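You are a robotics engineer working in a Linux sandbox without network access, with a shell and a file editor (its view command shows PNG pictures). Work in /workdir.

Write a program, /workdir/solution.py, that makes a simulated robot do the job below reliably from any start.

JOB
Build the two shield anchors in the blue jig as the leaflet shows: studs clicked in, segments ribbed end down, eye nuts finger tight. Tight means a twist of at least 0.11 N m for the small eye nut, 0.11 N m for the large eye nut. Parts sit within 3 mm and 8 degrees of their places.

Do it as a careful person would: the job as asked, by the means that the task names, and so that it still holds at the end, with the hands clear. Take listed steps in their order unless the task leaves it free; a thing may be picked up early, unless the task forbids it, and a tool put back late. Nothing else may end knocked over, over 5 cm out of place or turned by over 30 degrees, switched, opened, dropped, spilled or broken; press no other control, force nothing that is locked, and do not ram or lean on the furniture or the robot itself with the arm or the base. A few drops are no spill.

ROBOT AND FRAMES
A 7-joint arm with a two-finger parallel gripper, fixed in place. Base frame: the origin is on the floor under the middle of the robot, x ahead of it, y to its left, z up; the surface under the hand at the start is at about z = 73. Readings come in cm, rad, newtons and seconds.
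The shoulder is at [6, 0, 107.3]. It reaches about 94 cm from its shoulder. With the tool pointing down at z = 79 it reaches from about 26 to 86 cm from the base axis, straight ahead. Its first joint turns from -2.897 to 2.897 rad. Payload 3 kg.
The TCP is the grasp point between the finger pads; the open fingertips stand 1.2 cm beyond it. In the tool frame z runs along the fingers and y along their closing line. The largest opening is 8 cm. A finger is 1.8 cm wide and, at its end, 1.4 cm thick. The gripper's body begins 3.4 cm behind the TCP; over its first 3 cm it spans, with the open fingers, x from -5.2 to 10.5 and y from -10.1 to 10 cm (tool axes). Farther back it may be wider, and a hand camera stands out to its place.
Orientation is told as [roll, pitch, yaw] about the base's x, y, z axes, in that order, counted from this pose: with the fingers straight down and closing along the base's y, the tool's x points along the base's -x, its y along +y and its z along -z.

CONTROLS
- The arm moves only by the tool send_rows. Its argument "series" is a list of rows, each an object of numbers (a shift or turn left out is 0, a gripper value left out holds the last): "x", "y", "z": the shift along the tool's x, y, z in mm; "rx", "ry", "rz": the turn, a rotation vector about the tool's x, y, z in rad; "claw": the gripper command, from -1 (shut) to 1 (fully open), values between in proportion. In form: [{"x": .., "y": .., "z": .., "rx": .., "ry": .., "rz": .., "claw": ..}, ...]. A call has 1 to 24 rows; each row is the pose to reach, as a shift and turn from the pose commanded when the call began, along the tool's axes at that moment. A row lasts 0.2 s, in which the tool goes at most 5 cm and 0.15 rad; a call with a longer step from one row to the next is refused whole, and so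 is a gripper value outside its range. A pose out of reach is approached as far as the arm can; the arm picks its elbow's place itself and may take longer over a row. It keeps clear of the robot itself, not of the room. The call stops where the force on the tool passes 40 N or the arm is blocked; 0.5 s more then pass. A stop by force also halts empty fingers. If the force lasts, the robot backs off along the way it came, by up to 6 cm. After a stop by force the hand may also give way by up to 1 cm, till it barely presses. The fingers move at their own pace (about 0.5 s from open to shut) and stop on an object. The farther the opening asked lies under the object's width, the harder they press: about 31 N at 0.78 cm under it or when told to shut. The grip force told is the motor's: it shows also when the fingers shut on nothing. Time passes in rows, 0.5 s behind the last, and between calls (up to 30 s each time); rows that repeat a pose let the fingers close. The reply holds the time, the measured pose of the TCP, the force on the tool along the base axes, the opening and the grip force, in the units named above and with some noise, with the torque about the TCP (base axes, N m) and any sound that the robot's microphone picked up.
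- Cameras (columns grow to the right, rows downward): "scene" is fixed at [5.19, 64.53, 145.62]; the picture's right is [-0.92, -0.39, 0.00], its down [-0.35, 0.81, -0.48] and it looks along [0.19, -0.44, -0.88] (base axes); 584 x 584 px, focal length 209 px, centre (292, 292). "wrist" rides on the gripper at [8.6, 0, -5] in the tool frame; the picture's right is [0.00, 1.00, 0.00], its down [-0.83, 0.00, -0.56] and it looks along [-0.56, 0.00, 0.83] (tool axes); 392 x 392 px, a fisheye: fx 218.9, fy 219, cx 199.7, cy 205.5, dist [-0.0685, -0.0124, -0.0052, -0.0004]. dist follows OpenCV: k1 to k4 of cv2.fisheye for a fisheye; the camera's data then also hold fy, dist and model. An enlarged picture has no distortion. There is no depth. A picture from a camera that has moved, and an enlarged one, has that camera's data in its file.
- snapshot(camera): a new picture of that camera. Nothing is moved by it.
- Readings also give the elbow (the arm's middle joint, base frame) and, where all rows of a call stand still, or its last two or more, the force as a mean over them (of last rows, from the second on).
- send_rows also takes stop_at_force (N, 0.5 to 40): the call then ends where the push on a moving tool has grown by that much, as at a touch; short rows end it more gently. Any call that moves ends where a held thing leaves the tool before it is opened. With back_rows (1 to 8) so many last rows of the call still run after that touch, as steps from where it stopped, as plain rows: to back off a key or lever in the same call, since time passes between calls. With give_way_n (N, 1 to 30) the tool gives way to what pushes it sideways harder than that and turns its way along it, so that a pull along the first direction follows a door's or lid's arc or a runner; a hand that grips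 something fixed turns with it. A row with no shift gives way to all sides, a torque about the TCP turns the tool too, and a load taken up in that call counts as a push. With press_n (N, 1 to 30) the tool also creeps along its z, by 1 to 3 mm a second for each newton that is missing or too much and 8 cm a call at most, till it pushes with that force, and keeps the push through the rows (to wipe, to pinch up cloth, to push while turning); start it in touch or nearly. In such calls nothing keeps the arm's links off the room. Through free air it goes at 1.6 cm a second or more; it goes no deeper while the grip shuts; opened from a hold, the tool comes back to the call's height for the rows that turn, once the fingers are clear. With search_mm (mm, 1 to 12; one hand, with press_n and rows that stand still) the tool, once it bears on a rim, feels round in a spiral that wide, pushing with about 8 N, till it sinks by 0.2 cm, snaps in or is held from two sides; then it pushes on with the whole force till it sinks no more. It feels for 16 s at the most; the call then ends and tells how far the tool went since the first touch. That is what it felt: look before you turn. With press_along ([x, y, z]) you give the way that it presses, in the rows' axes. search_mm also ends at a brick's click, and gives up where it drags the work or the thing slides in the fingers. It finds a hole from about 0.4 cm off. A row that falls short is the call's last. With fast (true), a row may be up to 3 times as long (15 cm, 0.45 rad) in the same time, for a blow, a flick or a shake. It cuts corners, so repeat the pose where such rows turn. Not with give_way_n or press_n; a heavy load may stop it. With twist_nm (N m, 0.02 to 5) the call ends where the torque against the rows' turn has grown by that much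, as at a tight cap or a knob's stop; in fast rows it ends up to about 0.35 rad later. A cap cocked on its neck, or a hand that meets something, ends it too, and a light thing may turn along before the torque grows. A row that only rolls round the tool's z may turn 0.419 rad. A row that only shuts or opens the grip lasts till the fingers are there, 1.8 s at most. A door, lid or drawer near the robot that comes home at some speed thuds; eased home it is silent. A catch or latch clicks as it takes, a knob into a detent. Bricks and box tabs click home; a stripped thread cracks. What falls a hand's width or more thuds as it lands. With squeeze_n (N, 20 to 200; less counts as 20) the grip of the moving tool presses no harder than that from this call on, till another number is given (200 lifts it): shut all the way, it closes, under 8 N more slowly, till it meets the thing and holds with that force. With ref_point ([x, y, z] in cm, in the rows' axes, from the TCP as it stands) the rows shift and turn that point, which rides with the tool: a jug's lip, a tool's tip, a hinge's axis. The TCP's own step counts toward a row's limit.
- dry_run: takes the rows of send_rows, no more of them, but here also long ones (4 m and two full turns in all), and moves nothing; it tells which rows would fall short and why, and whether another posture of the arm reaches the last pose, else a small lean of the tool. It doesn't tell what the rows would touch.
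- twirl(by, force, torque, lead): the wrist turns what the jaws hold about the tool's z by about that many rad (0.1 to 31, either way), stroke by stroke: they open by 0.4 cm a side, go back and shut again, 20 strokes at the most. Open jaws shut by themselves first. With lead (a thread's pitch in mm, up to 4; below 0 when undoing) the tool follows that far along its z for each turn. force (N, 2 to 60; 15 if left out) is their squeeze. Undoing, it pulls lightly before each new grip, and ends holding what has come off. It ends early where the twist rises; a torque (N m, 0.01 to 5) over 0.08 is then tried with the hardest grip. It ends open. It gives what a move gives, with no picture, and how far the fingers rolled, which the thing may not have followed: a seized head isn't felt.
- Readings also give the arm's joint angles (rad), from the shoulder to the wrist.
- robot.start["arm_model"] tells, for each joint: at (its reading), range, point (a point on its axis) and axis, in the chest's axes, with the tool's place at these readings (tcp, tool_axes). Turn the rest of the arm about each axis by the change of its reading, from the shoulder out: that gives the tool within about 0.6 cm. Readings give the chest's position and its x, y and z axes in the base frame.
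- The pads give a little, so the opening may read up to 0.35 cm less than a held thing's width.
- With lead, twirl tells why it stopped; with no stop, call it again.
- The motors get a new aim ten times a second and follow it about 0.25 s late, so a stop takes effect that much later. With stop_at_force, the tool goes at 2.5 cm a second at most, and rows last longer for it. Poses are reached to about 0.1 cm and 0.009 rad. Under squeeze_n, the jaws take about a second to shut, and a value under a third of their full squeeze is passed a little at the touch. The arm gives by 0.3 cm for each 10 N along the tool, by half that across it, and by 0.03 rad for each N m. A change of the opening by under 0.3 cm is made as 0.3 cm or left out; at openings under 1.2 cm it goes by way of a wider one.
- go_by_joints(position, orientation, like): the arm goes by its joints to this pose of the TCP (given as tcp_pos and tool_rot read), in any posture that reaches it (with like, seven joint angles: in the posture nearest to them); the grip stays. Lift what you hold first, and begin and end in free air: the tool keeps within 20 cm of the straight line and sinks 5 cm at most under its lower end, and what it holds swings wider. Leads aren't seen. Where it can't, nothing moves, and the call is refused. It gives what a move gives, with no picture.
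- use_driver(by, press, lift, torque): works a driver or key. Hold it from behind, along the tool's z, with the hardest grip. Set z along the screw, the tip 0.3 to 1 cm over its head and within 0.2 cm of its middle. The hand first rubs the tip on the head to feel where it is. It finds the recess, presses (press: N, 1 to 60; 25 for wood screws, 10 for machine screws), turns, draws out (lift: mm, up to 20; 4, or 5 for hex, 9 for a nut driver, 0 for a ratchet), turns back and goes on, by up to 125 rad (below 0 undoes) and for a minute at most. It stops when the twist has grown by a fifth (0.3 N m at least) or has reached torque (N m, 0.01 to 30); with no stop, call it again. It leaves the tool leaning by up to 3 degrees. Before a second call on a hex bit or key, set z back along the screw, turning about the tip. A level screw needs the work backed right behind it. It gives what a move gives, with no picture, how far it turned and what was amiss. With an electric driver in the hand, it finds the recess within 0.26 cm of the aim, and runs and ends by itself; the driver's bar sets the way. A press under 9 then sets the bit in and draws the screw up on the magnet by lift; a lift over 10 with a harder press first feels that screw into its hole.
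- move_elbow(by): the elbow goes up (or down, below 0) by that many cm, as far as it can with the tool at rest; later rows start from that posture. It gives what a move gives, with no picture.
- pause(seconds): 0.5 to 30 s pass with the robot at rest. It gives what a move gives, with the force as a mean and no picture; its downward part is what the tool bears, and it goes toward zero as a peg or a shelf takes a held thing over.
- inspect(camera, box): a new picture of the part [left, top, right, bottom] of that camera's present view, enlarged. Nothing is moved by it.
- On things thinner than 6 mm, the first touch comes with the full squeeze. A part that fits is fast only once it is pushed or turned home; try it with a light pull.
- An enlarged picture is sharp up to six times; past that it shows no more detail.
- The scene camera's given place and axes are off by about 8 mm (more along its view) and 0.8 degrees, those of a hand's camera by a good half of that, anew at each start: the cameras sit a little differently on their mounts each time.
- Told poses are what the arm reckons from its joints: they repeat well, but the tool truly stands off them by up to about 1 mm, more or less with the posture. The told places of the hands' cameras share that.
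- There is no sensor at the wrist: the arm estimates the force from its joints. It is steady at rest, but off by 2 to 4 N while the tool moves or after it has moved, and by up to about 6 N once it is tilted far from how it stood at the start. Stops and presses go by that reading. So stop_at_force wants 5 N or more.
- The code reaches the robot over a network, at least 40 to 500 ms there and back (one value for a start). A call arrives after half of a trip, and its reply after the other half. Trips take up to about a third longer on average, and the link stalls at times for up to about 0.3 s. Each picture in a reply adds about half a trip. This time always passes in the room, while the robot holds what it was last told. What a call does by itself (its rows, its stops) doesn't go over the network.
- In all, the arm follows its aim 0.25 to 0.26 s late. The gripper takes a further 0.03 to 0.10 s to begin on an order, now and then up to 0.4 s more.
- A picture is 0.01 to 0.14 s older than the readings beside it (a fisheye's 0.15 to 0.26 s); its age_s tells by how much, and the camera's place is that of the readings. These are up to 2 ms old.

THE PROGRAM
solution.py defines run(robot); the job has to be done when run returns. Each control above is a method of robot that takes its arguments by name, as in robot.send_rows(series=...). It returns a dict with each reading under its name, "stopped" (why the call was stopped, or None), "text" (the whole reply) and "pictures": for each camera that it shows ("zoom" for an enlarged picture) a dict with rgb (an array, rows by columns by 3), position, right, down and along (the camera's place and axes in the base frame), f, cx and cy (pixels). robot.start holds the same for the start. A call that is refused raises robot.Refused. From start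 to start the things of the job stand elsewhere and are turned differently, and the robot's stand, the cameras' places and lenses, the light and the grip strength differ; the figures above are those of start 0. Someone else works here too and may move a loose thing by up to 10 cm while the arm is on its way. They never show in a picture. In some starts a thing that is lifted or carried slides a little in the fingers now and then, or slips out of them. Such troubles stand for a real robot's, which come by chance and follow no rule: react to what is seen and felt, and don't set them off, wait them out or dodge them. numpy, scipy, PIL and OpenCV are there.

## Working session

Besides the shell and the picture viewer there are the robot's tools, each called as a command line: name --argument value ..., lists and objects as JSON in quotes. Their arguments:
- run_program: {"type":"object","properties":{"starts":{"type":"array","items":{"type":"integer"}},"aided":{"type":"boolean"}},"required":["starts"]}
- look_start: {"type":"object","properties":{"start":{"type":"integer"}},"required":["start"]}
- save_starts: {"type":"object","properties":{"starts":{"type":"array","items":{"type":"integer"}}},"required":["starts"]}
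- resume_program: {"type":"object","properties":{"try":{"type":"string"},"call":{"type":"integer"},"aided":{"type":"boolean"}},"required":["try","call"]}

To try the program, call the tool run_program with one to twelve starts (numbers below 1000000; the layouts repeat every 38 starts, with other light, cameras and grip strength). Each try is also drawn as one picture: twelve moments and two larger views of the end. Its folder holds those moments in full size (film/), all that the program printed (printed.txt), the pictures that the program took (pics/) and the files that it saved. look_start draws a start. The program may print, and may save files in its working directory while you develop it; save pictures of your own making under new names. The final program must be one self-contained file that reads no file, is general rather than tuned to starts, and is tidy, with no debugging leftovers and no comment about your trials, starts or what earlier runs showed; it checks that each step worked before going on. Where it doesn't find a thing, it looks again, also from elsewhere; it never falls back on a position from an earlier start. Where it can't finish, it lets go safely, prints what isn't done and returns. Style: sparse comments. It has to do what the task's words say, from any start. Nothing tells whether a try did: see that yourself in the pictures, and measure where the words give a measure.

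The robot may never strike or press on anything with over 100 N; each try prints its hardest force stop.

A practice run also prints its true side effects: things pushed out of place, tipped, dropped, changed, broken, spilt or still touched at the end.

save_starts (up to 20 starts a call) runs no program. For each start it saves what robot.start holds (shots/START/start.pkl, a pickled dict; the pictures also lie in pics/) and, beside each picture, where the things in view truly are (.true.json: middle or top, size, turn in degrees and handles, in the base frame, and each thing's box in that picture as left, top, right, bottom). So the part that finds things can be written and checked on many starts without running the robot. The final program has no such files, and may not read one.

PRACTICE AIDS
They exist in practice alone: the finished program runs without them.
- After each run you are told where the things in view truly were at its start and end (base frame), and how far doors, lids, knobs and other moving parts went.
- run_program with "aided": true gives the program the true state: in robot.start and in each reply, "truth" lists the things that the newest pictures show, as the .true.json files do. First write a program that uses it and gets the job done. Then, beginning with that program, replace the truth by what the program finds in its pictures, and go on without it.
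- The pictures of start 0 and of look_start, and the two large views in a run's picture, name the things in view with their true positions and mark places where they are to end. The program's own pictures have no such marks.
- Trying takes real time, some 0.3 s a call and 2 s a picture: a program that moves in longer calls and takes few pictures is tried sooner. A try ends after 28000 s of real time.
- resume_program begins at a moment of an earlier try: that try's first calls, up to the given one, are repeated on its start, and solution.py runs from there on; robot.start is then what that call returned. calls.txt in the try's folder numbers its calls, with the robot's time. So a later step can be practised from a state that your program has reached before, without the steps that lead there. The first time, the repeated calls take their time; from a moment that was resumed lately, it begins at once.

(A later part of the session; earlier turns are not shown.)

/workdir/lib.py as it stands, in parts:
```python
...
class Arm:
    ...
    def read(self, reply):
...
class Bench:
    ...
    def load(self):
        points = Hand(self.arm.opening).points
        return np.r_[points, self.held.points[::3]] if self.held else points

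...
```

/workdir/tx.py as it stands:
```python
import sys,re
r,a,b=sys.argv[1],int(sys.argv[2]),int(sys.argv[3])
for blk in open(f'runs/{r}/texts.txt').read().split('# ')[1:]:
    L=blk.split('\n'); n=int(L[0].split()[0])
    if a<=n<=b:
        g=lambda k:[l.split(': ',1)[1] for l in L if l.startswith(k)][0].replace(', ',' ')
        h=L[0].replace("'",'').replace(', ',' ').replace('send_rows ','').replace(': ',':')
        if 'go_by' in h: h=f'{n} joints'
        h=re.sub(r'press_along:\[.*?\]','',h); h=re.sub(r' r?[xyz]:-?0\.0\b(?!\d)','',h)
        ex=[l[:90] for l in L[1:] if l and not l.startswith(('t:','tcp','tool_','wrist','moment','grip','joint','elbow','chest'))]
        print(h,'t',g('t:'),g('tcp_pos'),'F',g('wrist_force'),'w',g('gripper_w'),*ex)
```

```bash
cd /workdir && sed -n 290,545p src/j_job.py; cat src/y.py src/xdev.py src/zdrop.py src/zres.py
```

```text
    def shove_away(self, part):
        """Shoves the part to where it can be gripped, or else toward the open."""
        bench = self.bench
        others = [other for other in bench.loose + bench.built if other is not part]
        bare, first = bench.planner_with(others), None
        shifts = [far * heading(k * np.pi / 8) for k in range(16) for far in (2, 4, 7)]
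        ways = itertools.product(shifts, {False, part.shape.kind not in ("band", "eye nut")})
        for shift, on_top in sorted(ways, key=lambda way: 1.5 * way[1] - bare.merit(part.middle + way[0])):
            moved = Body(part.shape, part.pose.shifted(shift))
            if plan := bench.planner.shove(part, shift, bare, on_top):
                first = first or plan
                if bench.planner_with([*others, moved]).plan(moved):
                    return self.shove(plan)
        if not first:
            raise self.doubt(part, "can't be gripped where it lies")
        self.shove(first)

    def mount(self, shape):
        bench = self.bench
        self.failed, self.parked = [], []
        for attempt in range(self.TRIES):
            if bench.missing()[shape] and self.lodged(shape):
                return
            if not any(part.shape is shape for part in bench.loose):
                self.scout.complete()
            parts = [part for part in bench.loose if part.shape is shape]
            if not parts:
                raise Stuck(f"a {shape.name} wasn't found")
            plans = [bench.planner.plan(part, self.targets(shape), FIT, self.failed) for part in parts]
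            plan = min(filter(None, plans), key=lambda plan: (plan.part.pose.z[2] > 0.7, plan.cost), default=None)
            try:
                if not plan and not self.shift(parts):
                    if bench.cramped:
                        self.shove_away(parts[attempt % len(parts)])
                    bench.cramped = True
                if plan and self.pick(plan):
                    self.offer(shape)
                    part, bench.cramped = self.let_go(), False
                    if self.confirm(part):
                        return
                    raise Lost(f"the {shape.name} isn't in its place", part.middle)
            except Lost as loss:
                self.recover(loss)
        raise Stuck(f"the {shape.name} couldn't be fitted")

    def recover(self, loss):
        arm, bench = self.arm, self.bench
        message, place = loss.args
        print(message)
        if bench.held and not arm.empty:
            try:
                self.park()
                place = bench.loose.pop().middle
            except Lost as error:
                if not arm.empty:
                    raise Stuck(message) from error
                place = arm.tool.p
        bench.held = None
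        bench.rise()
        arm.grip(8)
        self.scout.search_near(place)

    def offer(self, shape):
        """Inserts the held part. Where it catches, the aim goes to the side that was held up, or else round about."""
        nudge = np.zeros(3)
        for attempt in range(6):
            target = self.carry(self.targets(shape))
            if self.insert(shape, target.shifted(nudge)):
                return
            if norm(self.slant()) > 0.07:
                nudge = 0.7 * nudge - 0.08 * unit(self.slant())
            else:
                nudge = 0.1 * heading(2.4 * attempt)
        raise Lost(f"the {shape.name} didn't go on", target.p)

    def insert(self, shape, target):
        arm = self.arm
        cup, tip = self.bench.frame.p[2] + CUP_TOP - target.p[2], self.top_of(shape.size, "stud") - target.p[2]
        if shape.kind == "stud":
            self.bring(target, cup + 0.3)
            arm.sounds.clear()
            if self.lower(target) < 0.7 or self.press(target, 10) < 1.1:
                for force in (18, 24, 30, 30):
                    if not arm.heard("snap"):
                        self.press(target, force)
            return arm.heard("snap")
        if shape.kind == "segment":
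            self.bring(target.shifted(0.7 * target.R[:, 0]), cup + 1.2)
            arm.move(self.tool_for(target, cup + 0.4), 3)
            if self.lower(target) > cup - 0.3:
                self.press(target, 8, search_mm=3)
            return self.height_over(target) < cup - 0.3
        if shape.kind == "band":
            self.bring(target, tip + 0.2)
            self.lower(target, 1.9, 2)
            if self.lower(target, 0, 0.6) > 1:
                self.press(target, 8, search_mm=6)
            if not self.sunk(target, 1.3):
                return False
            if self.lower(target, -0.6) > 0:
                self.press(target, 15)
            return self.height_over(target) < -0.3 or self.sunk(target, 0.6)
        mouth = tip - (0.9 if shape.kind == "ferrule" else 0)
        self.bring(target, mouth + 0.25)
        self.lower(target, mouth - (0.9 if shape.kind == "eye nut" else 0.55), 0.6)
        if not self.sunk(target, mouth - 0.3):
            return False
        if shape.kind != "eye nut" and self.lower(target) > 0.25:
            self.press(target, 15)
        return True

    def sunk(self, target, height):
        self.check_held()
        return self.height_over(target) < height and norm(self.slant()) < 0.12

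    def observe(self, part, margin, sides):
        """Pictures of a part's place in the jig, which the hand keeps clear of; of a segment's outer side."""
        facing = np.arctan2(*-part.pose.R[1::-1, 0]) if part.shape.kind == "segment" else None
        self.arm.grip(8)
        self.bench.built.append(part)
        pictures = self.bench.look_at(part.middle, part.shape.reach + margin, 22, sides, 7, facing)
        self.bench.built.pop()
        return pictures

    def lodged(self, shape):
        """Looks for a lost part on its anchor. True if it is in its place; if it hangs there, it is noted as loose."""
        bench = self.bench
        for seat in self.free_seats(shape)[:3 if shape.kind == "segment" else 1]:
            home = Body(shape, seat)
            pictures, others = self.observe(home, 4, (-30, 30)), bench.around(home.middle)
            tilts = {"stud": (3, 6), "segment": (4, 9)}.get(shape.kind, (12, 26))
            guesses = [home.turned(tilt * DEG * heading(k * np.pi / 4)) for tilt in tilts for k in range(8)]
            guesses += [home.turned(a * DEG * EZ) for a in range(0, 180 if shape.kind == "eye nut" else 1, 10)]
            guesses += lookalikes(home)
            seen = search(guesses, pictures, grid((0.75, 0.75, 3), 0.15) + 2.85 * EZ, (0.3, 0.3, 0.3, 0.1, 0.1, 0.2), others)
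            if seen.score > SEEN and looks_right(seen, pictures, others, self.scout.warmth):
                if shape.kind != "stud" and seen.pose.z[2] > 0.99 and self.confirm(seen):
                    return True
                bench.loose.append(seen)
                break
        return False

    def gauge(self, stud):
        """Measures a fitted stud from all sides, and corrects the jig's place by it."""
        arm, bench, sights = self.arm, self.bench, []
        above = Pose((*stud.pose.p[:2], bench.frame.p[2] + SAFE_HEIGHT + 1.5), tool_axes(arm.kin.bearing(stud.pose.p)))
        for yaw in (-90, 0, 90, 180):
            if bench.go([above.turned(rot(yaw * DEG * EZ))]):
                arm.grip(8)
                sights.append(search([stud], [arm.look(stud.middle + 4 * EZ, 2.8)], grid((0.5, 0.5, 0), 0.05),
                                     (0.3, 0.3, 0.01, 0.002, 0.002, 0.1), bench.fixed[:1]))
        if not sights or np.median([sight.score for sight in sights]) < STILL_THERE:
            return False
        offset = np.mean([sight.pose.p - stud.pose.p for sight in sights], 0)
        bench.built.append(Body(stud.shape, stud.pose.shifted(offset)))
        bench.frame = bench.fixed[0].pose = bench.frame.shifted(offset / len(bench.built))
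        return True

    def confirm(self, part):
        """Checks by eye that the part sits in its place."""
        bench, shape = self.bench, part.shape
        places = self.targets(shape) if shape.kind == "eye nut" else self.free_seats(shape)
        home = Body(shape, min(places, key=lambda place: norm(rotvec(place.R @ part.pose.R.T))))
        if shape.kind == "stud":
            return self.gauge(home)
        turns = np.arange(0, 180, 8) if shape.kind == "eye nut" else [0]
        seen = search([home.turned(a * DEG * EZ) for a in turns], self.observe(home, 2, [0]), grid((0.2, 0.2, 1.5), 0.1),
                      (0.06, 0.06, 0.3, 0.04, 0.04, 0.1), bench.around(home.middle))
        placed = seen.score > STILL_THERE and norm(seen.middle - home.middle) < 0.55
        if placed:
            bench.built.append(seen)
        return placed

    def roll(self, angle, feed=0.0, step=0.4, **options):
        count = int(abs(angle) / step) + 1
        parts = np.arange(1, count + 1) / count
        return self.arm.rows([self.arm.aim @ Pose(part * feed * EZ, rot(part * angle * EZ)) for part in parts], **options)

    def see_nut(self, nut):
        picture = self.arm.look(nut.middle, nut.shape.reach + 0.5)
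        guesses = [nut.turned(a * DEG * EZ) for a in range(0, 180, 6)]
        seen = search(guesses, [picture], grid((0.1, 0.1, 0.8), 0.1), (0.04, 0.04, 0.3, 0.01, 0.01, 0.2))
        if seen.score < STILL_THERE:
            raise Stuck(f"the {nut.shape.name} isn't on its stud")
        yaw = np.arctan2(seen.pose.R[1, 0], seen.pose.R[0, 0])
        return Body(nut.shape, Pose((*nut.pose.p[:2], seen.pose.p[2]), rot(yaw * EZ)), seen.score)

    def tighten(self, nut):
        """Screws the nut down half a turn at a time, until it has withstood the twist twice running."""
        arm, bench, shape = self.arm, self.bench, nut.shape
        seat = seats(bench.frame, shape)[0]
        nut = Body(shape, Pose((*seat.p[:2], nut.pose.p[2]), seat.R))
        grasp = Pose(6.1 * shape.unit * EZ, TOOL_DOWN)
        start = Pose(nut.pose(grasp.p), tool_axes(bench.kin.bearing(seat.p)))
        bench.go([start.shifted(5 * EZ)])
        arm.move(start.shifted(1.2 * EZ), 6, opening=8)
        arm.trim()
        arm.move(start, 4)
        stops = 0
        for _ in range(24):
            nut = self.see_nut(nut)
            lag = rotvec(arm.tool.R.T @ (nut.pose @ grasp).R)[2]
            stroke = (self.WRIST_END - arm.q[6] - lag - 1) % np.pi + 1
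            self.roll(self.WRIST_END - stroke - arm.q[6])
            arm.grip(0, squeeze_n=200 if stops else 20)
            width = arm.opening
            if abs(width - 1.6 * shape.unit) > 0.4:
                stops = 0
            elif stops:
                self.roll(0.7, step=0.08, twist_nm=self.TIGHT)
                stops = 2 * (arm.stopped_by("torque") or arm.opening > width + 0.3)
            else:
                self.roll(stroke, shape.pitch * stroke / (2 * np.pi), twist_nm=self.SNUG)
                stops = int(arm.stopped_by("torque"))
            arm.grip(8)
            if stops == 2:
                break
        seated = self.see_nut(nut).pose.p[2] < seat.p[2] + 0.3
        arm.move(arm.aim.shifted(8 * EZ))
        if stops < 2 or not seated:
            raise Stuck(f"the {shape.name} couldn't be screwed home")
        self.tight.append(shape)

    def withdraw(self):
        """Puts down whatever is still held and raises the hand."""
        arm, bench = self.arm, self.bench
        with contextlib.suppress(Lost, Stuck, arm.robot.Refused):
            if bench.held:
                self.park()
        with contextlib.suppress(Stuck, arm.robot.Refused):
            if bench.held:
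                arm.move(arm.aim.shifted((TABLE_Z - arm.aim.p[2]) * EZ), stop_at_force=7)
                bench.loose.append(self.let_go())
            bench.rise()
            self.scout.put_eye(bench.frame((0, -12, 42)))

    def undone(self):
        names = [shape.name for shape in self.bench.missing().elements()] + [part.shape.name for part in self.bench.loose]
        return [f"{name} not fitted" for name in names] + [f"{parts['eye nut'].name} not tight" for parts in PARTS
                                                           if parts["eye nut"] not in self.tight]


def run(robot):
    builder = Builder(Bench(Arm(robot)))
    try:
        builder.build()
    except Exception as error:
        print(f"Stopped: {error}.")
    builder.withdraw()
    print("Not done: " + "; ".join(builder.undone()) if builder.undone() else "Both anchors are built and tight.")
def pack(bs): return [(b.shape.kind,getattr(b.shape,'size',BOARDS.index(b.shape) if b.shape in BOARDS else None),b.pose.p,b.pose.R,b.score) for b in bs]
def hook(cls,name):
    def deco(f):
        old=getattr(cls,name); setattr(cls,name,lambda *a,**k:f(old,*a,**k))
    return deco
def vs(b):
    T=[t for t in truth_bodies(DEBUG['truth'] or []) if t.shape is b.shape]
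    if not T: return ''
    t=min(T,key=lambda t:norm(t.middle-b.middle)); return f"err{(b.middle-t.middle).round(2)} tilt {angle_between(b.pose.z,EZ)/DEG:.0f}/{angle_between(t.pose.z,EZ)/DEG:.0f}"
@hook(Arm,'look')
def _(old,self,c,r):
    p=old(self,c,r); DEBUG.setdefault('looks',[]).append(dict(n=DEBUG['n'],c=c,r=r,w=self.opening)); p.n=DEBUG['n']; DEBUG['pic']=p; return p
_lr=looks_right
def looks_right(body,pictures,others,w):
    ok=_lr(body,pictures,others,w); c=[c for c in (p.colour(body,others) for p in pictures) if c]; s=''
    if DEBUG['T']:
        tr=min(DEBUG['T'],key=lambda t:norm(t.middle-body.middle)); d=norm(tr.middle-body.middle); s=('TRUE' if tr.shape is body.shape and d<.4 else 'false '+tr.shape.name)+' %.2f'%d
    with open('cands.txt','a') as f: print([p.n for p in pictures],body.shape.name,'%.2f vote %.2f'%(body.score,getattr(body,'vote',0)),(np.mean(c,0)-[0,w]).round(2) if c else '',ok,s,body.middle.round(1),file=f)
    return ok
_settle=settle
def settle(g,*a):
    b=_settle(g,*a); b.vote=g.score; DEBUG['settles']=DEBUG.get('settles',0)+1; return b
_search=search
def search(*a,**k):
    DEBUG['found']=_search(*a,**k); return DEBUG['found']
@hook(Scout,'collect')
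def _(old,self,*a):
    b=self.bench; m=b.missing(); old(self,*a); a=self.arm
    if len(m)>11: log('fixed',[(x.shape.kind,b.frame.local(x.pose.p).round(1).tolist(),round(float(x.score),2)) for x in b.fixed[1:]])
    log('collect: missing',[k.name for k in b.missing()],'cpu',round(time.process_time()),'settles',DEBUG.get('settles'),'wrong',[(x.shape.name,round(float(x.score),2)) for x in b.loose if DEBUG['T'] and len(m)>11 and not any(t.shape is x.shape and norm(t.middle-x.middle)<.5 for t in DEBUG['T'])],[(x.shape.name,round(float(x.score),2),x.middle.round(1).tolist(),round(angle_between(x.pose.z,EZ)/DEG)) for x in b.loose if m[x.shape]] if len(m)<4 else '')
    pickle.dump(dict(truth=a.robot.start.get('truth'),fixed=pack(b.fixed),loose=pack(b.loose),built=pack(b.built),mount=(a.mount.p,a.mount.R),warmth=self.warmth,tm=(a.told_mount.p,a.told_mount.R),looks=DEBUG['looks']),open(f"survey_{DEBUG['n']:04d}.pkl",'wb'))
@hook(Handler,'review')
def _(old,self,part,pictures):
    try: b=old(self,part,pictures); log('  review %.2f %.2f'%(DEBUG['found'].score,b.score),(b.middle-part.middle).round(2),vs(b)); dump('rev',pictures[-1],[b]); return b
    except Lost: log('  review LOST %.2f'%DEBUG['found'].score,vs(part)); dump('lost',pictures[-1],[DEBUG['found']]); raise
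@hook(Handler,'seize')
def _(old,self,plan):
    log('pick',plan.part.shape.name,self.bench.frame.local(plan.part.middle).round(1),'cost %.1f open %.1f low %d lean %.0f'%(plan.cost,plan.opening,plan.low,angle_between(plan.station.pose.z,-EZ)/DEG)); r=old(self,plan)
    if not r: log('  REPLAN')
    return r
@hook(Handler,'check_held')
def _(old,self):
    h=self.bench.held; old(self); g=self.bench.held; b=Body(g.shape,DEBUG['pic'].fingers.pose@g.pose,g.score)
    log('  held w%.2f %.2f (wide %.2f)'%(self.arm.opening,g.score*(g is not h),DEBUG['found'].score),(g.middle-h.middle).round(2),(rotvec(g.pose.R@h.pose.R.T)/DEG).round(),vs(b)); dump('held',DEBUG['pic'],[b])
for nm in('lower','press'):
    @hook(Handler,nm)
    def _(old,self,*a,**k):
        e=self.bench.frame.R.T@(self.arm.tool(self.bench.held.pose.p)-a[0].p); h=old(self,*a,**k); log('  '+old.__name__,'%.2f'%h,'from',e.round(2),'to',(self.bench.frame.R.T@(self.arm.tool(self.bench.held.pose.p)-a[0].p))[:2].round(2),self.arm.force.round(),(self.arm.reply['stopped'] or '')[:50],self.arm.sounds[-1:]); return h
@hook(Builder,'confirm')
def _(old,self,part):
    r=old(self,part); b=DEBUG['found']; log('  confirm',r,'%.2f'%b.score,self.bench.frame.local(b.pose.p).round(2),vs(b)); dump('conf',DEBUG['pic'],[b],self.bench.around(b.middle)); return r
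@hook(Builder,'see_nut')
def _(old,self,nut):
    try: return old(self,nut)
    finally: b=DEBUG['found']; log('  nut %.2f'%b.score,self.bench.frame.local(b.pose.p).round(2),vs(b)); dump('nut',DEBUG['pic'],[b])
@hook(Builder,'roll')
def _(old,self,*a,**k):
    q=self.arm.q[6]; r=old(self,*a,**k)
    if 'twist_nm' in k: log('  roll %.2f of %.2f'%(self.arm.q[6]-q,a[0]),'w',self.arm.opening,'M',self.arm.reply['moment'][2],self.arm.force.round(),(self.arm.reply['stopped'] or '')[:50])
    return r
@hook(Builder,'recover')
def _(old,self,loss): log('RECOVER',loss.args[0]); return old(self,loss)
@hook(Handler,'set_down')
def _(old,self,t): log('  SETDOWN'); return old(self,t)
@hook(Handler,'drag')
def _(old,self,t): log('  DRAG',t); return old(self,t)
@hook(Builder,'sunk')
def _(old,self,t,h):
    r=old(self,t,h); log('  sunk',r,'%.2f'%(self.height_over(t)-h),(self.bench.frame.R.T@self.slant()).round(2)); return r
@hook(Builder,'mount')
def _(old,self,shape):
    b=self.bench; a=self.arm
    pickle.dump(dict(truth=DEBUG['truth'],fixed=pack(b.fixed),loose=pack(b.loose),built=pack(b.built),mount=(a.mount.p,a.mount.R),warmth=self.scout.warmth,tm=(a.told_mount.p,a.told_mount.R),looks=DEBUG.get('looks',[])),open(f"survey_{DEBUG['n']:04d}m.pkl",'wb'))
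    return old(self,shape)
@hook(Builder,'build')
def _(old,self):
    try: old(self)
    except Exception:
        import traceback; log('EXC',traceback.format_exc()[-1500:]); raise
@hook(Builder,'lodged')
def _(old,self,shape):
    global search
    s0=search
    def s1(g,pics,*a,**k):
        b=s0(g,pics,*a,**k); log('  lodged',shape.name,'%.2f'%b.score,self.bench.frame.local(b.pose.p).round(2),vs(b)); dump('lodged',pics[-1],[b]); return b
    search=s1
    try: return old(self,shape)
    finally: search=s0
@hook(Builder,'gauge')
def _(old,self,stud):
    r=old(self,stud); log('  gauge',r,self.bench.built[-1].pose.p-stud.pose.p if r else ''); return r
@hook(Handler,'shove')
def _(old,self,p): log('  SHOVE',p.part.shape.name,self.bench.frame.local(p.part.middle).round(1),(self.bench.frame.R.T@p.way).round(1),p.opening,'top'*p.on_top,'cost %.1f'%p.station.cost); return old(self,p)
_run=run
def run(robot):
    import resource
    t0=time.time(); robot=Dev(robot); DEBUG['T']=truth_bodies(robot.start.get('truth') or []); _run(robot)
    print('real',round(time.time()-t0),'cpu',round(time.process_time()),'MB',resource.getrusage(0).ru_maxrss//1024)

# ---- development harness
import pickle,time,os,sys
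np.set_printoptions(precision=3,suppress=True,linewidth=200)
DEBUG={'n':0,'truth':None,'k':0}
def log(*a):
    with open('log.txt','a') as f: print(f"[{DEBUG['n']}]",*a,file=f)
class Dev:
    def __init__(s,robot):
        s.r=robot; s.start=robot.start; s.Refused=robot.Refused; DEBUG['truth']=robot.start.get('truth')
    def __getattr__(s,name):
        def f(**a):
            DEBUG['n']+=1
            r=getattr(s.r,name)(**a)
            if r.get('truth'): DEBUG['truth']=r['truth']
            if name not in('inspect','snapshot'):
                with open('texts.txt','a') as o:
                    b={k:v for k,v in a.items() if k!='series'}
                    if 'series' in a: b['rows']=len(a['series']); b['last']={k:round(v,3) for k,v in a['series'][-1].items()}
                    print('#',DEBUG['n'],name,b,'\n'+r['text'],file=o)
            return r
        return f
def draw(p,bodies,edges=False,others=(),z=1,text=''):
    im=cv2.resize(p.rgb[...,::-1].copy(),None,fx=z,fy=z,interpolation=cv2.INTER_CUBIC)
    if edges: im[p.gaps.min(0)==0]=(255,0,0)
    for b in bodies:
        P,T=p.outline(b,[o for o in others if o is not b])
        for u in np.round((p.pixels(P[p.shows(P)])+.5)*z-.5).astype(int): im[u[1],u[0]]=(0,255,0)
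    im=im[::-1,::-1].copy(); cv2.putText(im,text,(3,14),0,.45,(0,255,255),1); return im
def dump(tag,p,bodies,others=()):
    os.makedirs('d',exist_ok=True); DEBUG['k']+=1
    cv2.imwrite(f"d/{DEBUG['n']:04d}_{DEBUG['k']:03d}_{tag}.png",draw(p,bodies,others=others,text=f"{DEBUG['n']} {tag} "+' '.join('%.2f'%b.score for b in bodies[:3])))
KINDS={'shield segment':'segment','spring band':'band','shield ferrule':'ferrule','shield washer':'washer','cone stud':'stud','eye nut':'eye nut'}
def truth_bodies(T):
    out=[]
    for t in T:
        sz,_,k=t['name'].partition(' ')
        if k not in KINDS: continue
        s=PARTS[SIZES.index(sz)][KINDS[k]]
        R=rot(t['yaw']*DEG*EZ)@rot(t['tilt']*DEG*EX)
        if s.kind=='segment': R=R@rot(np.pi/2*EZ)
        out.append(Body(s,Pose(np.array(t['centre'])-R@s.middle,R)))
    return out
def brief(r):
    skip=('t:','tcp_pos','tool_rot','wrist_force','moment','gripper_width','grip_force','joint','elbow','chest')
    return f"p{np.array(r['tcp_pos'])} F{np.round(r['wrist_force'],1)} M{np.round(r['moment'],2)} w{r['gripper_width']} g{r['grip_force']} | "+' / '.join(l for l in r['text'].split('\n') if l and not l.startswith(skip))
RNG=np.random.default_rng()
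@hook(Builder,'mount')
def _(old,self,shape):
    DEBUG['drop']=RNG.random()<{'segment':.25,'ferrule':.9}.get(shape.kind,.6); return old(self,shape)
@hook(Builder,'offer')
def _(old,self,shape):
    b=self.bench; a=self.arm
    if DEBUG.pop('drop',0) and (st:=b.planner.put(b.held,self.targets(shape))):
        b.rise(); R=b.planner.route(a.q,st.q,b.load)
        if len(R)==2:
            u=RNG.uniform(.15,.9); q=a.q+u*(st.q-a.q); d=st.q-a.q; b.leg(a.q,q); p=a.kin.pose(q)
            k=.2
            while not near(a.kin.pose(q+k*d),p,7,.3): k*=.8
            k=min(k,1-u); log('  FORCED DROP',b.frame.local(p.p).round())
            a.rows([a.aim.toward(a.kin.pose(q+k*d),i/3) for i in(1,2,3)],a.opening+RNG.uniform(.6,2)); a.grip(8); a.slipped=True; b.check_hold()
    return old(self,shape)
def restore(robot,name,k=-1):
    import glob
    d=pickle.load(open(sorted(glob.glob(f'/workdir/runs/{name}/survey*.pkl'))[k],'rb'))
    now=robot.start; robot=Dev(robot); robot.start=pickle.load(open(f"/workdir/shots/{int(name.split('start')[1])%38}/start.pkl",'rb'))
    a=Arm(robot); a.read(now); a.aim=a.tool; a.mount=Pose(*d['mount']); a.told_mount=Pose(*d['tm']); a.looks=100
    S=lambda k,z:{'jig':JIG,'leaflet':LEAFLET,'chest':CHEST}.get(k) or (BOARDS[z] if k=='board' else PARTS[z][k])
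    un=lambda L:[Body(S(k,z),Pose(p,R),s) for k,z,p,R,s in L]
    b=Bench(a); b.fixed=un(d['fixed']); b.loose=un(d['loose']); b.built=un(d['built']); b.frame=b.fixed[0].pose
    B=Builder(b); B.scout.boards=b.fixed[1:3]; B.scout.warmth=d.get('warmth',0); DEBUG['T']=[]
    return B,b,a
```

```bash
cd /workdir && ls runs | tail -15 && tail -n 25 runs/043_start15/log.txt | cut -c1-400 && cat runs/043_start15/printed.txt | cut -c1-500; python - <<'E'
import pickle
s=pickle.load(open('/workdir/shots/15/start.pkl','rb'))
print(s['arm_model']['range'])
E
grep -h "refus" -i runs/0{35,38,39,41,43}*/calls.txt | cut -c1-300 | head -30
```

```text
041_start144
041_start150
042_start144
043_start11
043_start12
043_start14
043_start15
043_start17
043_start19
043_start20
043_start25
043_start28
043_start33
043_start6
043_start9
[772]   held w3.74 0.58 (wide 0.60) [ 0.   -0.01 -0.  ] [-0.  0. -0.] err[ 0.06 -0.02 -0.01] tilt 180/179
[774]   held w3.74 0.57 (wide 0.61) [-0.  0.  0.] [-0. -0.  0.] err[ 0.06 -0.02 -0.06] tilt 180/179
[777]   lower -0.07 from [0.06 0.02 0.8 ] to [-0.03 -0.05] [ 1. -0.  3.] stopped in row 6: the force on the tool changed by ['heard: thud']
[780] pick large ferrule [-28.5 -10.    1.4] cost 2.4 open 5.8 low 0 lean 30
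[785] EXC tion.pose.z,-EZ)/DEG)); r=old(self,plan)
                                                                                                                                                                                                              ~~~^^^^^^^^^^^
  File "solution.py", line 1661, in seize
    bench.travel(plan.station.hover, plan.station.q)
    ~~~~~~~~~~~~^^^^^^^^^^^^^^^^^^^^^^^^^^^^^^^^^^^^
  File "solution.py", line 1430, in travel
    if all(self.leg(start, end, goal if end is q else None) for start, end in zip(postures, postures[1:])):
       ~~~^^^^^^^^^^^^^^^^^^^^^^^^^^^^^^^^^^^^^^^^^^^^^^^^^^^^^^^^^^^^^^^^^^^^^^^^^^^^^^^^^^^^^^^^^^^^^^^^
  File "solution.py", line 1430, in <genexpr>
    if all(self.leg(start, end, goal if end is q else None) for start, end in zip(postures, postures[1:])):
           ~~~~~~~~^^^^^^^^^^^^^^^^^^^^^^^^^^^^^^^^^^^^^^^^
  File "solution.py", line 1445, in leg
    return self.leg(start, (start + end) / 2) and self.leg((start + end) / 2, end, goal)
                                                  ~~~~~~~~^^^^^^^^^^^^^^^^^^^^^^^^^^^^^^
  File "solution.py", line 1445, in leg
    return self.leg(start, (start + end) / 2) and self.leg((start + end) / 2, end, goal)
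                                                  ~~~~~~~~^^^^^^^^^^^^^^^^^^^^^^^^^^^^^^
  File "solution.py", line 1444, in leg
    raise Stuck(f"the arm found no way: {refusal}") from refusal
<run_path>.Stuck: the arm found no way: it found no way there; nothing moved

the small stud slipped out
the large segment slipped out
the large band slipped out
the large ferrule slipped out
Stopped: the arm found no way: it found no way there; nothing moved.
Not done: large washer not fitted; large eye nut not fitted; small washer not fitted; small eye nut not fitted; large ferrule not fitted; small eye nut not tight; large eye nut not tight
real 823 cpu 63 MB 293
[[-2.86234, 2.86234], [-1.72788, 1.72788], [-2.86234, 2.86234], [0.10472, 3.03687], [-2.86234, 2.86234], [-0.57596, 3.12414], [-3.64774, 2.07694]]
```

```bash
cd /workdir && cat t20.py t9.py off.py t19.py mc.sh; cat tmp/m.py
```

```text
from t9 import *
class Fake(Arm):
    def __init__(s,start,b):
        r=A(); r.start=start; r.Refused=KeyError; super().__init__(r); s.worst=[]; s.reply={'stopped':None}
    def check(s,q):
        P=s.b.planner; poses=[Pose(p,R) for p,R in zip(*s.kin.forward(q)[:2])]
        d=P.relief.depths(placed(poses,np.r_[P.PALM,P.FINGERS])).max((1,2)); s.worst.append((int((d>-.5).sum()),int(not P.links_clear(q).all()),s.b.frame.local(poses[0].p).round(),s.b.frame.local(poses[-1].p).round()))
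    def swing(s,goal,q):
        s.check(np.linspace(s.q,q,40)); s.q=q; s.aim=s.tool=goal; return True
    def move(s,goal,*a,**k):
        q,ok=s.kin.solve([goal],[s.q]); s.swing(s.kin.pose(q[0]),q[0]); return ok[0]
    def look(s,*a): return 1
for s in map(int,sys.argv[1:]):
    J,T,kin,fixed=world(s); g=np.random.default_rng(s); a=Fake(pickle.load(open(f'shots/{s}/start.pkl','rb')),None); b=a.b=Bench(a); b.frame=J; b.fixed=fixed; b.loose=T
    fixed[-1]=Body(LEAFLET,J@Pose((g.uniform(-8,8),g.uniform(19,24),.7),rot(g.uniform(-9,9)*DEG*EZ)@rot(60*DEG*EX)))
    none=[]
    for k in range(50):
        at=[(g.uniform(-44,-25),g.uniform(-25,36),2),(g.uniform(-44,58),g.uniform(5,36),2),(g.uniform(-44,58),g.uniform(-25,36),2)][g.integers(3)]
        n=b.look_at(J(at),8,[28,28,44][g.integers(3)],[(-30,30),(-65,5),(-5,65)][g.integers(3)])
        if not n: none.append(np.round(at[:2]).tolist())
    print(s,'bad',[w for w in a.worst if w[0]>2 or w[1]],'none',none,flush=True)
from t6 import *
def why(b,part,fit=False):
    P=b.planner; C=collections.Counter()
    for g in grasps(part.shape):
        for turn in spins(24 if part.shape.kind in ROUND else 1):
            pose=part.pose@turn@g.pose
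            if not(pose.z[2]<.1 and abs(pose.R[2,1])<.6): continue
            d=min(P.relief.depths(pose(Hand(g.width+gap).points))[0].max()+.1 for gap in(2,1.2,.8))
            if d>g.slack: C['finger']+=1; continue
            pose=pose.shifted(max(d,0)*EZ)
            if not np.isfinite(P.palm_costs([pose])[0]): C['palm']+=1; continue
            q,s=b.kin.postures([pose])
            if not np.isfinite(s[0]): C['reach']+=1; continue
            if not P.links_clear(q)[0]: C['links']+=1; continue
            C['ok' if P.station([pose],Hand(8).points) else 'hover']+=1
    return dict(C)
def top(b,part,s):
    R=b.planner.relief; H=R.heights[0].reshape(R.size); c=np.int32(R.frame.local(part.middle)[:2]/R.CELL); H=np.pad(H,130)[c[0]:c[0]+260,c[1]:c[1]+260].T[::-1]
    im=cv2.applyColorMap(np.uint8(np.clip(np.sqrt(H/22),0,1)*255),cv2.COLORMAP_JET); d=unit(b.frame.R.T@(b.kin.shoulder-part.middle)*[1,1,0])
    cv2.line(im,tuple(np.int32(130+d[:2]*[60,-60]).tolist()),tuple(np.int32(130+d[:2]*[120,-120]).tolist()),(255,255,255)); cv2.putText(im,str(s),(3,14),0,.5,(255,255,255)); return im
if __name__=='__main__':
  ims=[]
  for s in map(int,sys.argv[1:]):
    J,T,kin,fixed=world(s); a=A(); a.kin=kin; b=Bench(a); b.frame=J; b.fixed=fixed; b.loose=T; B=Dry(b); B.out=[]
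    B.scout.find_furniture=B.scout.find_jig=B.scout.complete=lambda:0; B.recover=lambda e:(b.loose.append(b.refuted[-1]),(_ for _ in ()).throw(Stuck(e.args[0]))); m=[x.name for x in b.missing()]
    for S in b.missing().elements(): b.loose.append(Body(S,lay_downs(S)[0][0].shifted(next(b.planner.free_spots(1)))))
    try: B.build()
    except Stuck as e:
        p=[x for x in b.loose if x.shape.name in str(e)][0]; print(s,m,p.shape.name,round(angle_between(p.pose.z,EZ)/DEG),why(b,p),flush=True); ims.append(top(b,p,s))
  show(ims,5)
def bench(name,k=-1):
    R=Run(name,k); a=A(); a.kin=R.kin; b=Bench(a); b.frame=R.J; b.fixed=R.fixed; b.loose=R.loose; b.built=R.built; return R,b
from lib import *
import json,glob
from mont import mont
def pic(run,n,mount):
    f=glob.glob(f'runs/{run}/pics/{n:03d}_zoom.json')[0]; d=json.load(open(f)); d['rgb']=cv2.imread(f[:-4]+'png')[...,::-1].copy(); return Picture(d,mount)
def show(ims,cols=4,size=None): cv2.imwrite('tmp/a.png',mont(ims,cols,size))
from ds import load
def old(s):
    d=load(s); m,J,M=[Pose(*x) for x in pickle.load(open('tmp/cal2.pkl','rb'))[s]]; P={}
    for v in d['views']:
        p=Picture(v,m); p.fingers=Body(Hand(v['w']),p.told@M.inv()); P.setdefault(v['tag'],[]).append(p)
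    return P,J,truth_bodies(d['truth'])
def plane(p,F,xr,yr,ppc,tick=5):
    X,Y=np.meshgrid(np.arange(xr[0],xr[1],1/ppc),np.arange(yr[1],yr[0],-1/ppc)); im=p.sample(p.rgb[...,::-1].copy(),p.pixels(F(np.dstack([X,Y,0*X]))))
    for x in np.arange(np.ceil(xr[0]/tick)*tick,xr[1],tick): c=int((x-xr[0])*ppc); im[::6,c]=(0,255,0); cv2.putText(im,'%g'%x,(c,10),0,.35,(0,255,255))
    for y in np.arange(np.floor(yr[1]/tick)*tick,yr[0],-tick): c=int((yr[1]-y)*ppc); im[c,::6]=(0,255,0); cv2.putText(im,'%g'%y,(0,c),0,.35,(0,255,255))
    return im
def unpack(L):
    S=lambda k,z:{'jig':JIG,'leaflet':LEAFLET,'chest':CHEST}.get(k) or (BOARDS[z] if k=='board' else PARTS[z][k])
    return [Body(S(k,z),Pose(p,R),s) for k,z,p,R,s in L]
class Run:
    def __init__(s,name,k=0):
        s.name=name; d=s.d=pickle.load(open(sorted(glob.glob(f'runs/{name}/survey*.pkl'))[k],'rb'))
        s.fixed=unpack(d['fixed']); s.loose=unpack(d['loose']); s.built=unpack(d.get('built',[])); s.J=s.fixed[0].pose; s.T=truth_bodies(d['truth'] or []); s.mount=Pose(*d['mount']); s.tm=Pose(*d['tm']); s.looks={l['n']:l for l in d['looks']}
        s.start=pickle.load(open(f"shots/{int(name.split('start')[1])%38}/start.pkl",'rb')); s.kin=Kinematics(s.start)
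    def pic(s,n):
        p=pic(s.name,sorted(int(os.path.basename(f).split('_')[0]) for f in glob.glob(f'runs/{s.name}/pics/*zoom.json'))[list(s.looks).index(n)],s.mount); p.fingers=Body(Hand(s.looks[n]['w'] if n in s.looks else 8),p.told@s.tm.inv()); p.n=n; return p
    def tiles(s):
        ns=[n for n,l in s.looks.items() if l['r']==15]; return [s.pic(n) for n in ns if n<ns[0]+40]
from t9 import *
for name in sys.argv[1:]:
    R,b=bench(name,0); B=Dry(b); B.out=[]; t=time.time()
    B.scout.find_furniture=B.scout.find_jig=B.scout.complete=lambda:0; B.recover=lambda e:e.args[0]=='shoved' or (_ for _ in ()).throw(Stuck(e.args[0]))
    try: B.build()
    except Stuck as e: B.out.append(f"!!{e}")
    print(name,round(time.time()-t),' '.join(B.out),flush=True)
export OMP_NUM_THREADS=1 OPENBLAS_NUM_THREADS=1; F=($@); n=$((${#F[@]}/2))
(timeout 570 python t17.py ${F[@]:0:$n} > tmp/f0.txt &  timeout 570 python t17.py ${F[@]:$n} > tmp/f1.txt; wait); cat tmp/f0.txt tmp/f1.txt | sed 's/RE:[^ ]*/RE/g; s/{.*//' > tmp/f.txt; wc -l tmp/f.txt
import sys,glob,cv2
from mont import mont
ims=[]
for a in sys.argv[2:]:
    r,lo,hi=a.split(':')
    ims+=[cv2.imread(f) for f in sorted(glob.glob(f'runs/{r}/d/*.png')) if int(lo)<=int(f.split('/')[-1][:4])<=int(hi)]
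print(len(ims)); cv2.imwrite('tmp/a.png',mont([cv2.resize(i,(250,250),interpolation=cv2.INTER_AREA) for i in ims],int(sys.argv[1]),None))
```

```bash
cd /workdir && python tx.py 043_start15 776 790 | cut -c1-420; sed -n 778,790p runs/043_start15/calls.txt | cut -c1-300; python - <<'E'
import re,glob,numpy as np
np.set_printoptions(precision=2,suppress=True,linewidth=200)
Q=[];gaps=[]
for f in glob.glob('/workdir/runs/0[34][13589]_*/texts.txt'):
    t=open(f).read()
    for m in re.finditer(r"# (\d+) go_by_joints .*'like': (\[.*?\])",t): Q.append(eval(m.group(2)))
Q=np.array(Q); print(len(Q)); print(np.percentile(Q,[0,.1,1,5,50,95,99,100],axis=0)); print(Q[Q[:,5]<.3])
E
```

```text
776 {rows:3 last:{x:0.165 y:-0.477 z:6.051 rx:-0.001 ry:0.002 rz:-0.002}}  t 1221.7 [19.04 57.25 76.27] F [1.1 -0.3 0.6] w 3.74
777 {stop_at_force:7 rows:6 last:{x:-0.592 y:0.427 z:11.037 rx:-0.001 ry:0.002 rz:-0.002}}  t 1224.1 [18.93 57.26 75.4] F [1.3 -0.5 2.6] w 3.74 stopped in row 6: the force on the tool changed by as much as was asked; the commanded pos
778 {rows:1 last:{x:0.0 claw:0.335}}  t 1225.3 [18.93 57.27 75.4] F [1.3 -0.2 2.0] w 5.36 mean force: [1.33, -0.24, 2.02]
779 {rows:4 last:{x:0.0 z:-45.0}}  t 1227.0 [18.9 57.27 79.89] F [1.5 0.0 1.9] w 5.36
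780 {rows:4 last:{x:1.519 y:-0.976 z:-108.472}}  t 1228.7 [18.87 57.26 90.68] F [1.3 -0.6 1.5] w 5.36
782 joints t 1232.8 [17.24 56.72 85.76] F [0.3 -0.4 1.1] w 5.36
784 joints t 1234.6 [18.03 56.79 86.86] F [0.3 0.9 1.3] w 5.36
786 {rows:2 last:{x:-13.567 y:-4.876 z:-43.648}}  t 1236.2 [17.98 56.77 91.44] F [1.7 -0.1 0.3] w 5.36
787 joints t 1239.6 [42.85 41.42 109.15] F [1.0 -0.3 0.6] w 5.36
778 1225.3 s send_rows
779 1227.0 s send_rows
780 1228.7 s send_rows
781 1232.8 s go_by_joints
782 1234.6 s go_by_joints
783 1236.2 s send_rows
784 1239.6 s go_by_joints
16390
[[-1.08 -1.02 -0.88  0.62 -2.74 -0.3  -3.55]
 [-0.74 -0.85 -0.4   0.73 -2.36 -0.   -3.48]
 [-0.25 -0.65 -0.13  0.96 -1.08  0.38 -3.14]
 [ 0.05 -0.32 -0.04  1.22 -0.19  0.6  -2.04]
 [ 0.75  0.25 -0.01  2.09  0.    0.83 -0.35]
 [ 1.39  0.8   0.04  2.69  0.21  1.4   1.05]
 [ 1.64  1.01  0.13  2.81  0.97  1.99  1.56]
 [ 2.18  1.16  1.17  2.93  2.75  2.45  1.98]]
[[-0.17 -0.14  0.02  2.68 -0.76  0.3  -1.94]
 [-0.15 -0.07  0.    2.47  2.05  0.12  0.97]
 [ 0.45 -0.16  0.01  2.78 -1.7   0.21 -1.11]
 [ 0.82  0.13  0.25  2.46  1.38  0.15  1.48]
 [ 1.15  0.36  0.08  2.16 -1.01  0.25 -1.82]
 [ 0.75  0.05  0.02  2.52  0.02  0.04 -3.17]
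 [ 1.03  0.29 -0.13  2.26  0.18  0.26 -0.31]
 [ 1.26  0.17 -0.13  2.42  0.26  0.3  -0.41]
 [ 1.18  0.2   0.02  2.3   2.24  0.15 -2.3 ]
 [ 1.3   0.02 -0.52  2.63 -0.24  0.25  0.48]
 [ 0.96  0.32 -0.26  2.33  0.41  0.02 -0.19]
 [ 1.17  0.2  -0.33  2.51  0.35 -0.02 -0.28]
 [ 0.49 -0.01  0.19  2.66  0.15  0.25 -0.3 ]
 [ 1.07  0.25 -0.06  2.18 -1.14  0.14 -1.81]
 [ 1.22  0.25 -0.    2.18 -1.24  0.24 -1.61]
 [ 1.26  0.36 -0.05  2.13 -1.48  0.21 -1.37]
 [ 0.8   0.22  0.27  2.15  0.61  0.   -0.45]
 [ 0.71  0.22  0.32  2.14  1.06 -0.06 -0.15]
 [ 0.62  0.22  0.38  2.13  1.51 -0.11  0.16]
 [ 0.52  0.21  0.44  2.12  1.96 -0.17  0.46]
 [ 0.43  0.21  0.49  2.11  2.42 -0.23  0.76]
 [ 0.44  0.2   0.47  2.15  2.11 -0.19  0.28]
 [ 0.45  0.19  0.44  2.17  1.96 -0.16  0.03]
 [ 0.46  0.18  0.42  2.2   1.81 -0.14 -0.21]
 [ 0.49  0.16  0.38  2.24  1.5  -0.09 -0.7 ]
 [ 0.51  0.14  0.34  2.29  1.2  -0.04 -1.19]
 [ 0.6   0.06  0.17  2.47 -0.01  0.16 -3.16]
 [ 0.58  0.38 -0.03  2.1   1.11  0.3   1.64]
 [ 1.07  0.25 -0.06  2.17 -1.18  0.16 -1.78]
 [ 0.58  0.3   0.28  2.34 -0.13  0.06 -0.09]
 [ 0.7   0.31  0.22  2.31 -0.13  0.08 -0.03]
 [ 1.    0.07 -0.05  2.55 -0.1   0.3  -2.68]
 [ 2.18  0.48 -0.74  2.28  0.37  0.27  0.08]
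 [ 0.68  0.19  0.07  2.52 -0.13 -0.07  0.09]
 [ 0.69  0.05  0.08  2.52 -0.    0.08 -0.02]
 [ 1.31  0.02 -0.53  2.63 -0.24  0.25  0.49]
 [ 0.6  -0.12  0.15  2.79 -0.21  0.21  0.42]
 [ 1.04  0.31 -0.08  2.23  0.51  0.29 -0.81]
 [ 1.23 -0.05 -0.22  2.69 -0.11  0.27  0.3 ]
 [ 1.15  0.25  0.09  2.46 -0.19 -0.09  0.11]
 [ 1.02  0.12  0.25  2.46 -0.06  0.05  0.01]
 [ 0.79 -0.08 -0.05  2.77  0.04  0.2  -0.09]
 [ 0.87  0.08  0.1   2.63 -0.03  0.03 -0.06]
 [ 0.76  0.19 -0.12  2.4   0.23  0.27 -0.35]
 [ 1.53  0.03 -0.39  2.53  1.22  0.17 -1.13]
 [ 2.08  0.28 -0.77  2.34  2.45 -0.3  -1.67]
 [ 1.87  0.26 -0.51  2.3   1.89 -0.13 -1.41]
 [ 1.83  0.3  -0.44  2.23  1.51  0.1  -1.3 ]
 [ 1.17  0.34 -0.17  2.04 -1.72  0.07 -1.27]
 [ 1.1   0.44 -0.08  1.98 -2.02  0.12 -0.97]
 [ 0.82  0.28  0.05  2.08  0.19  0.05 -0.15]
 [ 0.67  0.27  0.13  2.09  1.11  0.02  0.44]
 [ 0.6   0.26  0.17  2.09  1.57  0.01  0.74]
 [ 0.52  0.25  0.22  2.1   2.02  0.    1.04]
 [ 0.68 -0.12  0.12  2.8   0.    0.11 -1.88]
 [ 0.75 -0.09  0.03  2.75 -0.25  0.2   0.07]
 [ 0.53  0.06  0.17  2.65 -0.06  0.04 -3.18]
 [ 0.64 -0.03  0.05  2.66 -0.13  0.26 -1.51]
 [ 0.41 -0.08  0.32  2.64  0.13  0.19 -3.32]
 [ 0.48  0.06  0.22  2.65 -0.04  0.03 -3.2 ]
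 [ 0.6  -0.03  0.1   2.66 -0.08  0.25 -1.55]
 [ 1.19  0.31 -0.29  2.31  0.28  0.12 -0.13]
 [ 0.77  0.3  -0.11  2.25  0.26  0.27 -0.35]
 [ 0.39  0.14  0.26  2.48  0.02  0.27 -0.17]
 [ 1.74  0.46 -0.29  2.13  0.5   0.07 -0.29]
 [ 1.82  0.35 -0.41  2.15  0.36  0.16 -0.17]
 [ 1.1   0.31 -0.27  2.18  0.32  0.15 -0.22]
 [ 1.    0.41 -0.15  2.17  0.38  0.04 -0.28]
 [ 1.11  0.31 -0.27  2.18  0.32  0.15 -0.22]
 [ 0.67  0.33 -0.23  2.02  0.36  0.28 -0.37]
 [ 0.39 -0.05  0.08  2.67  1.41  0.27 -1.86]
 [ 0.57 -0.01 -0.32  2.66 -0.22  0.23  0.48]
 [ 0.78  0.3  -0.11  2.26  0.4   0.22 -0.48]
 [ 1.65 -0.04 -0.3   2.7   1.63 -0.1  -1.47]
 [ 0.87 -0.32  0.39  2.88  0.82  0.1  -0.68]
 [ 1.16  0.33 -0.16  2.05 -1.71  0.09 -1.27]
 [ 1.1   0.43 -0.08  1.99 -2.    0.13 -0.97]
 [ 0.83  0.28  0.04  2.08  0.19  0.04 -0.17]
 [ 0.67  0.27  0.13  2.09  1.11  0.02  0.43]
 [ 0.6   0.26  0.17  2.09  1.57  0.01  0.73]
 [ 0.52  0.25  0.22  2.1   2.02 -0.    1.03]
 [ 0.91  0.32 -0.25  2.3   0.39  0.08 -0.21]
 [ 0.18  0.4   0.19  2.22 -0.22 -0.01  0.02]
 [ 1.11 -0.04 -0.1   2.7  -0.1   0.25  0.28]]
```

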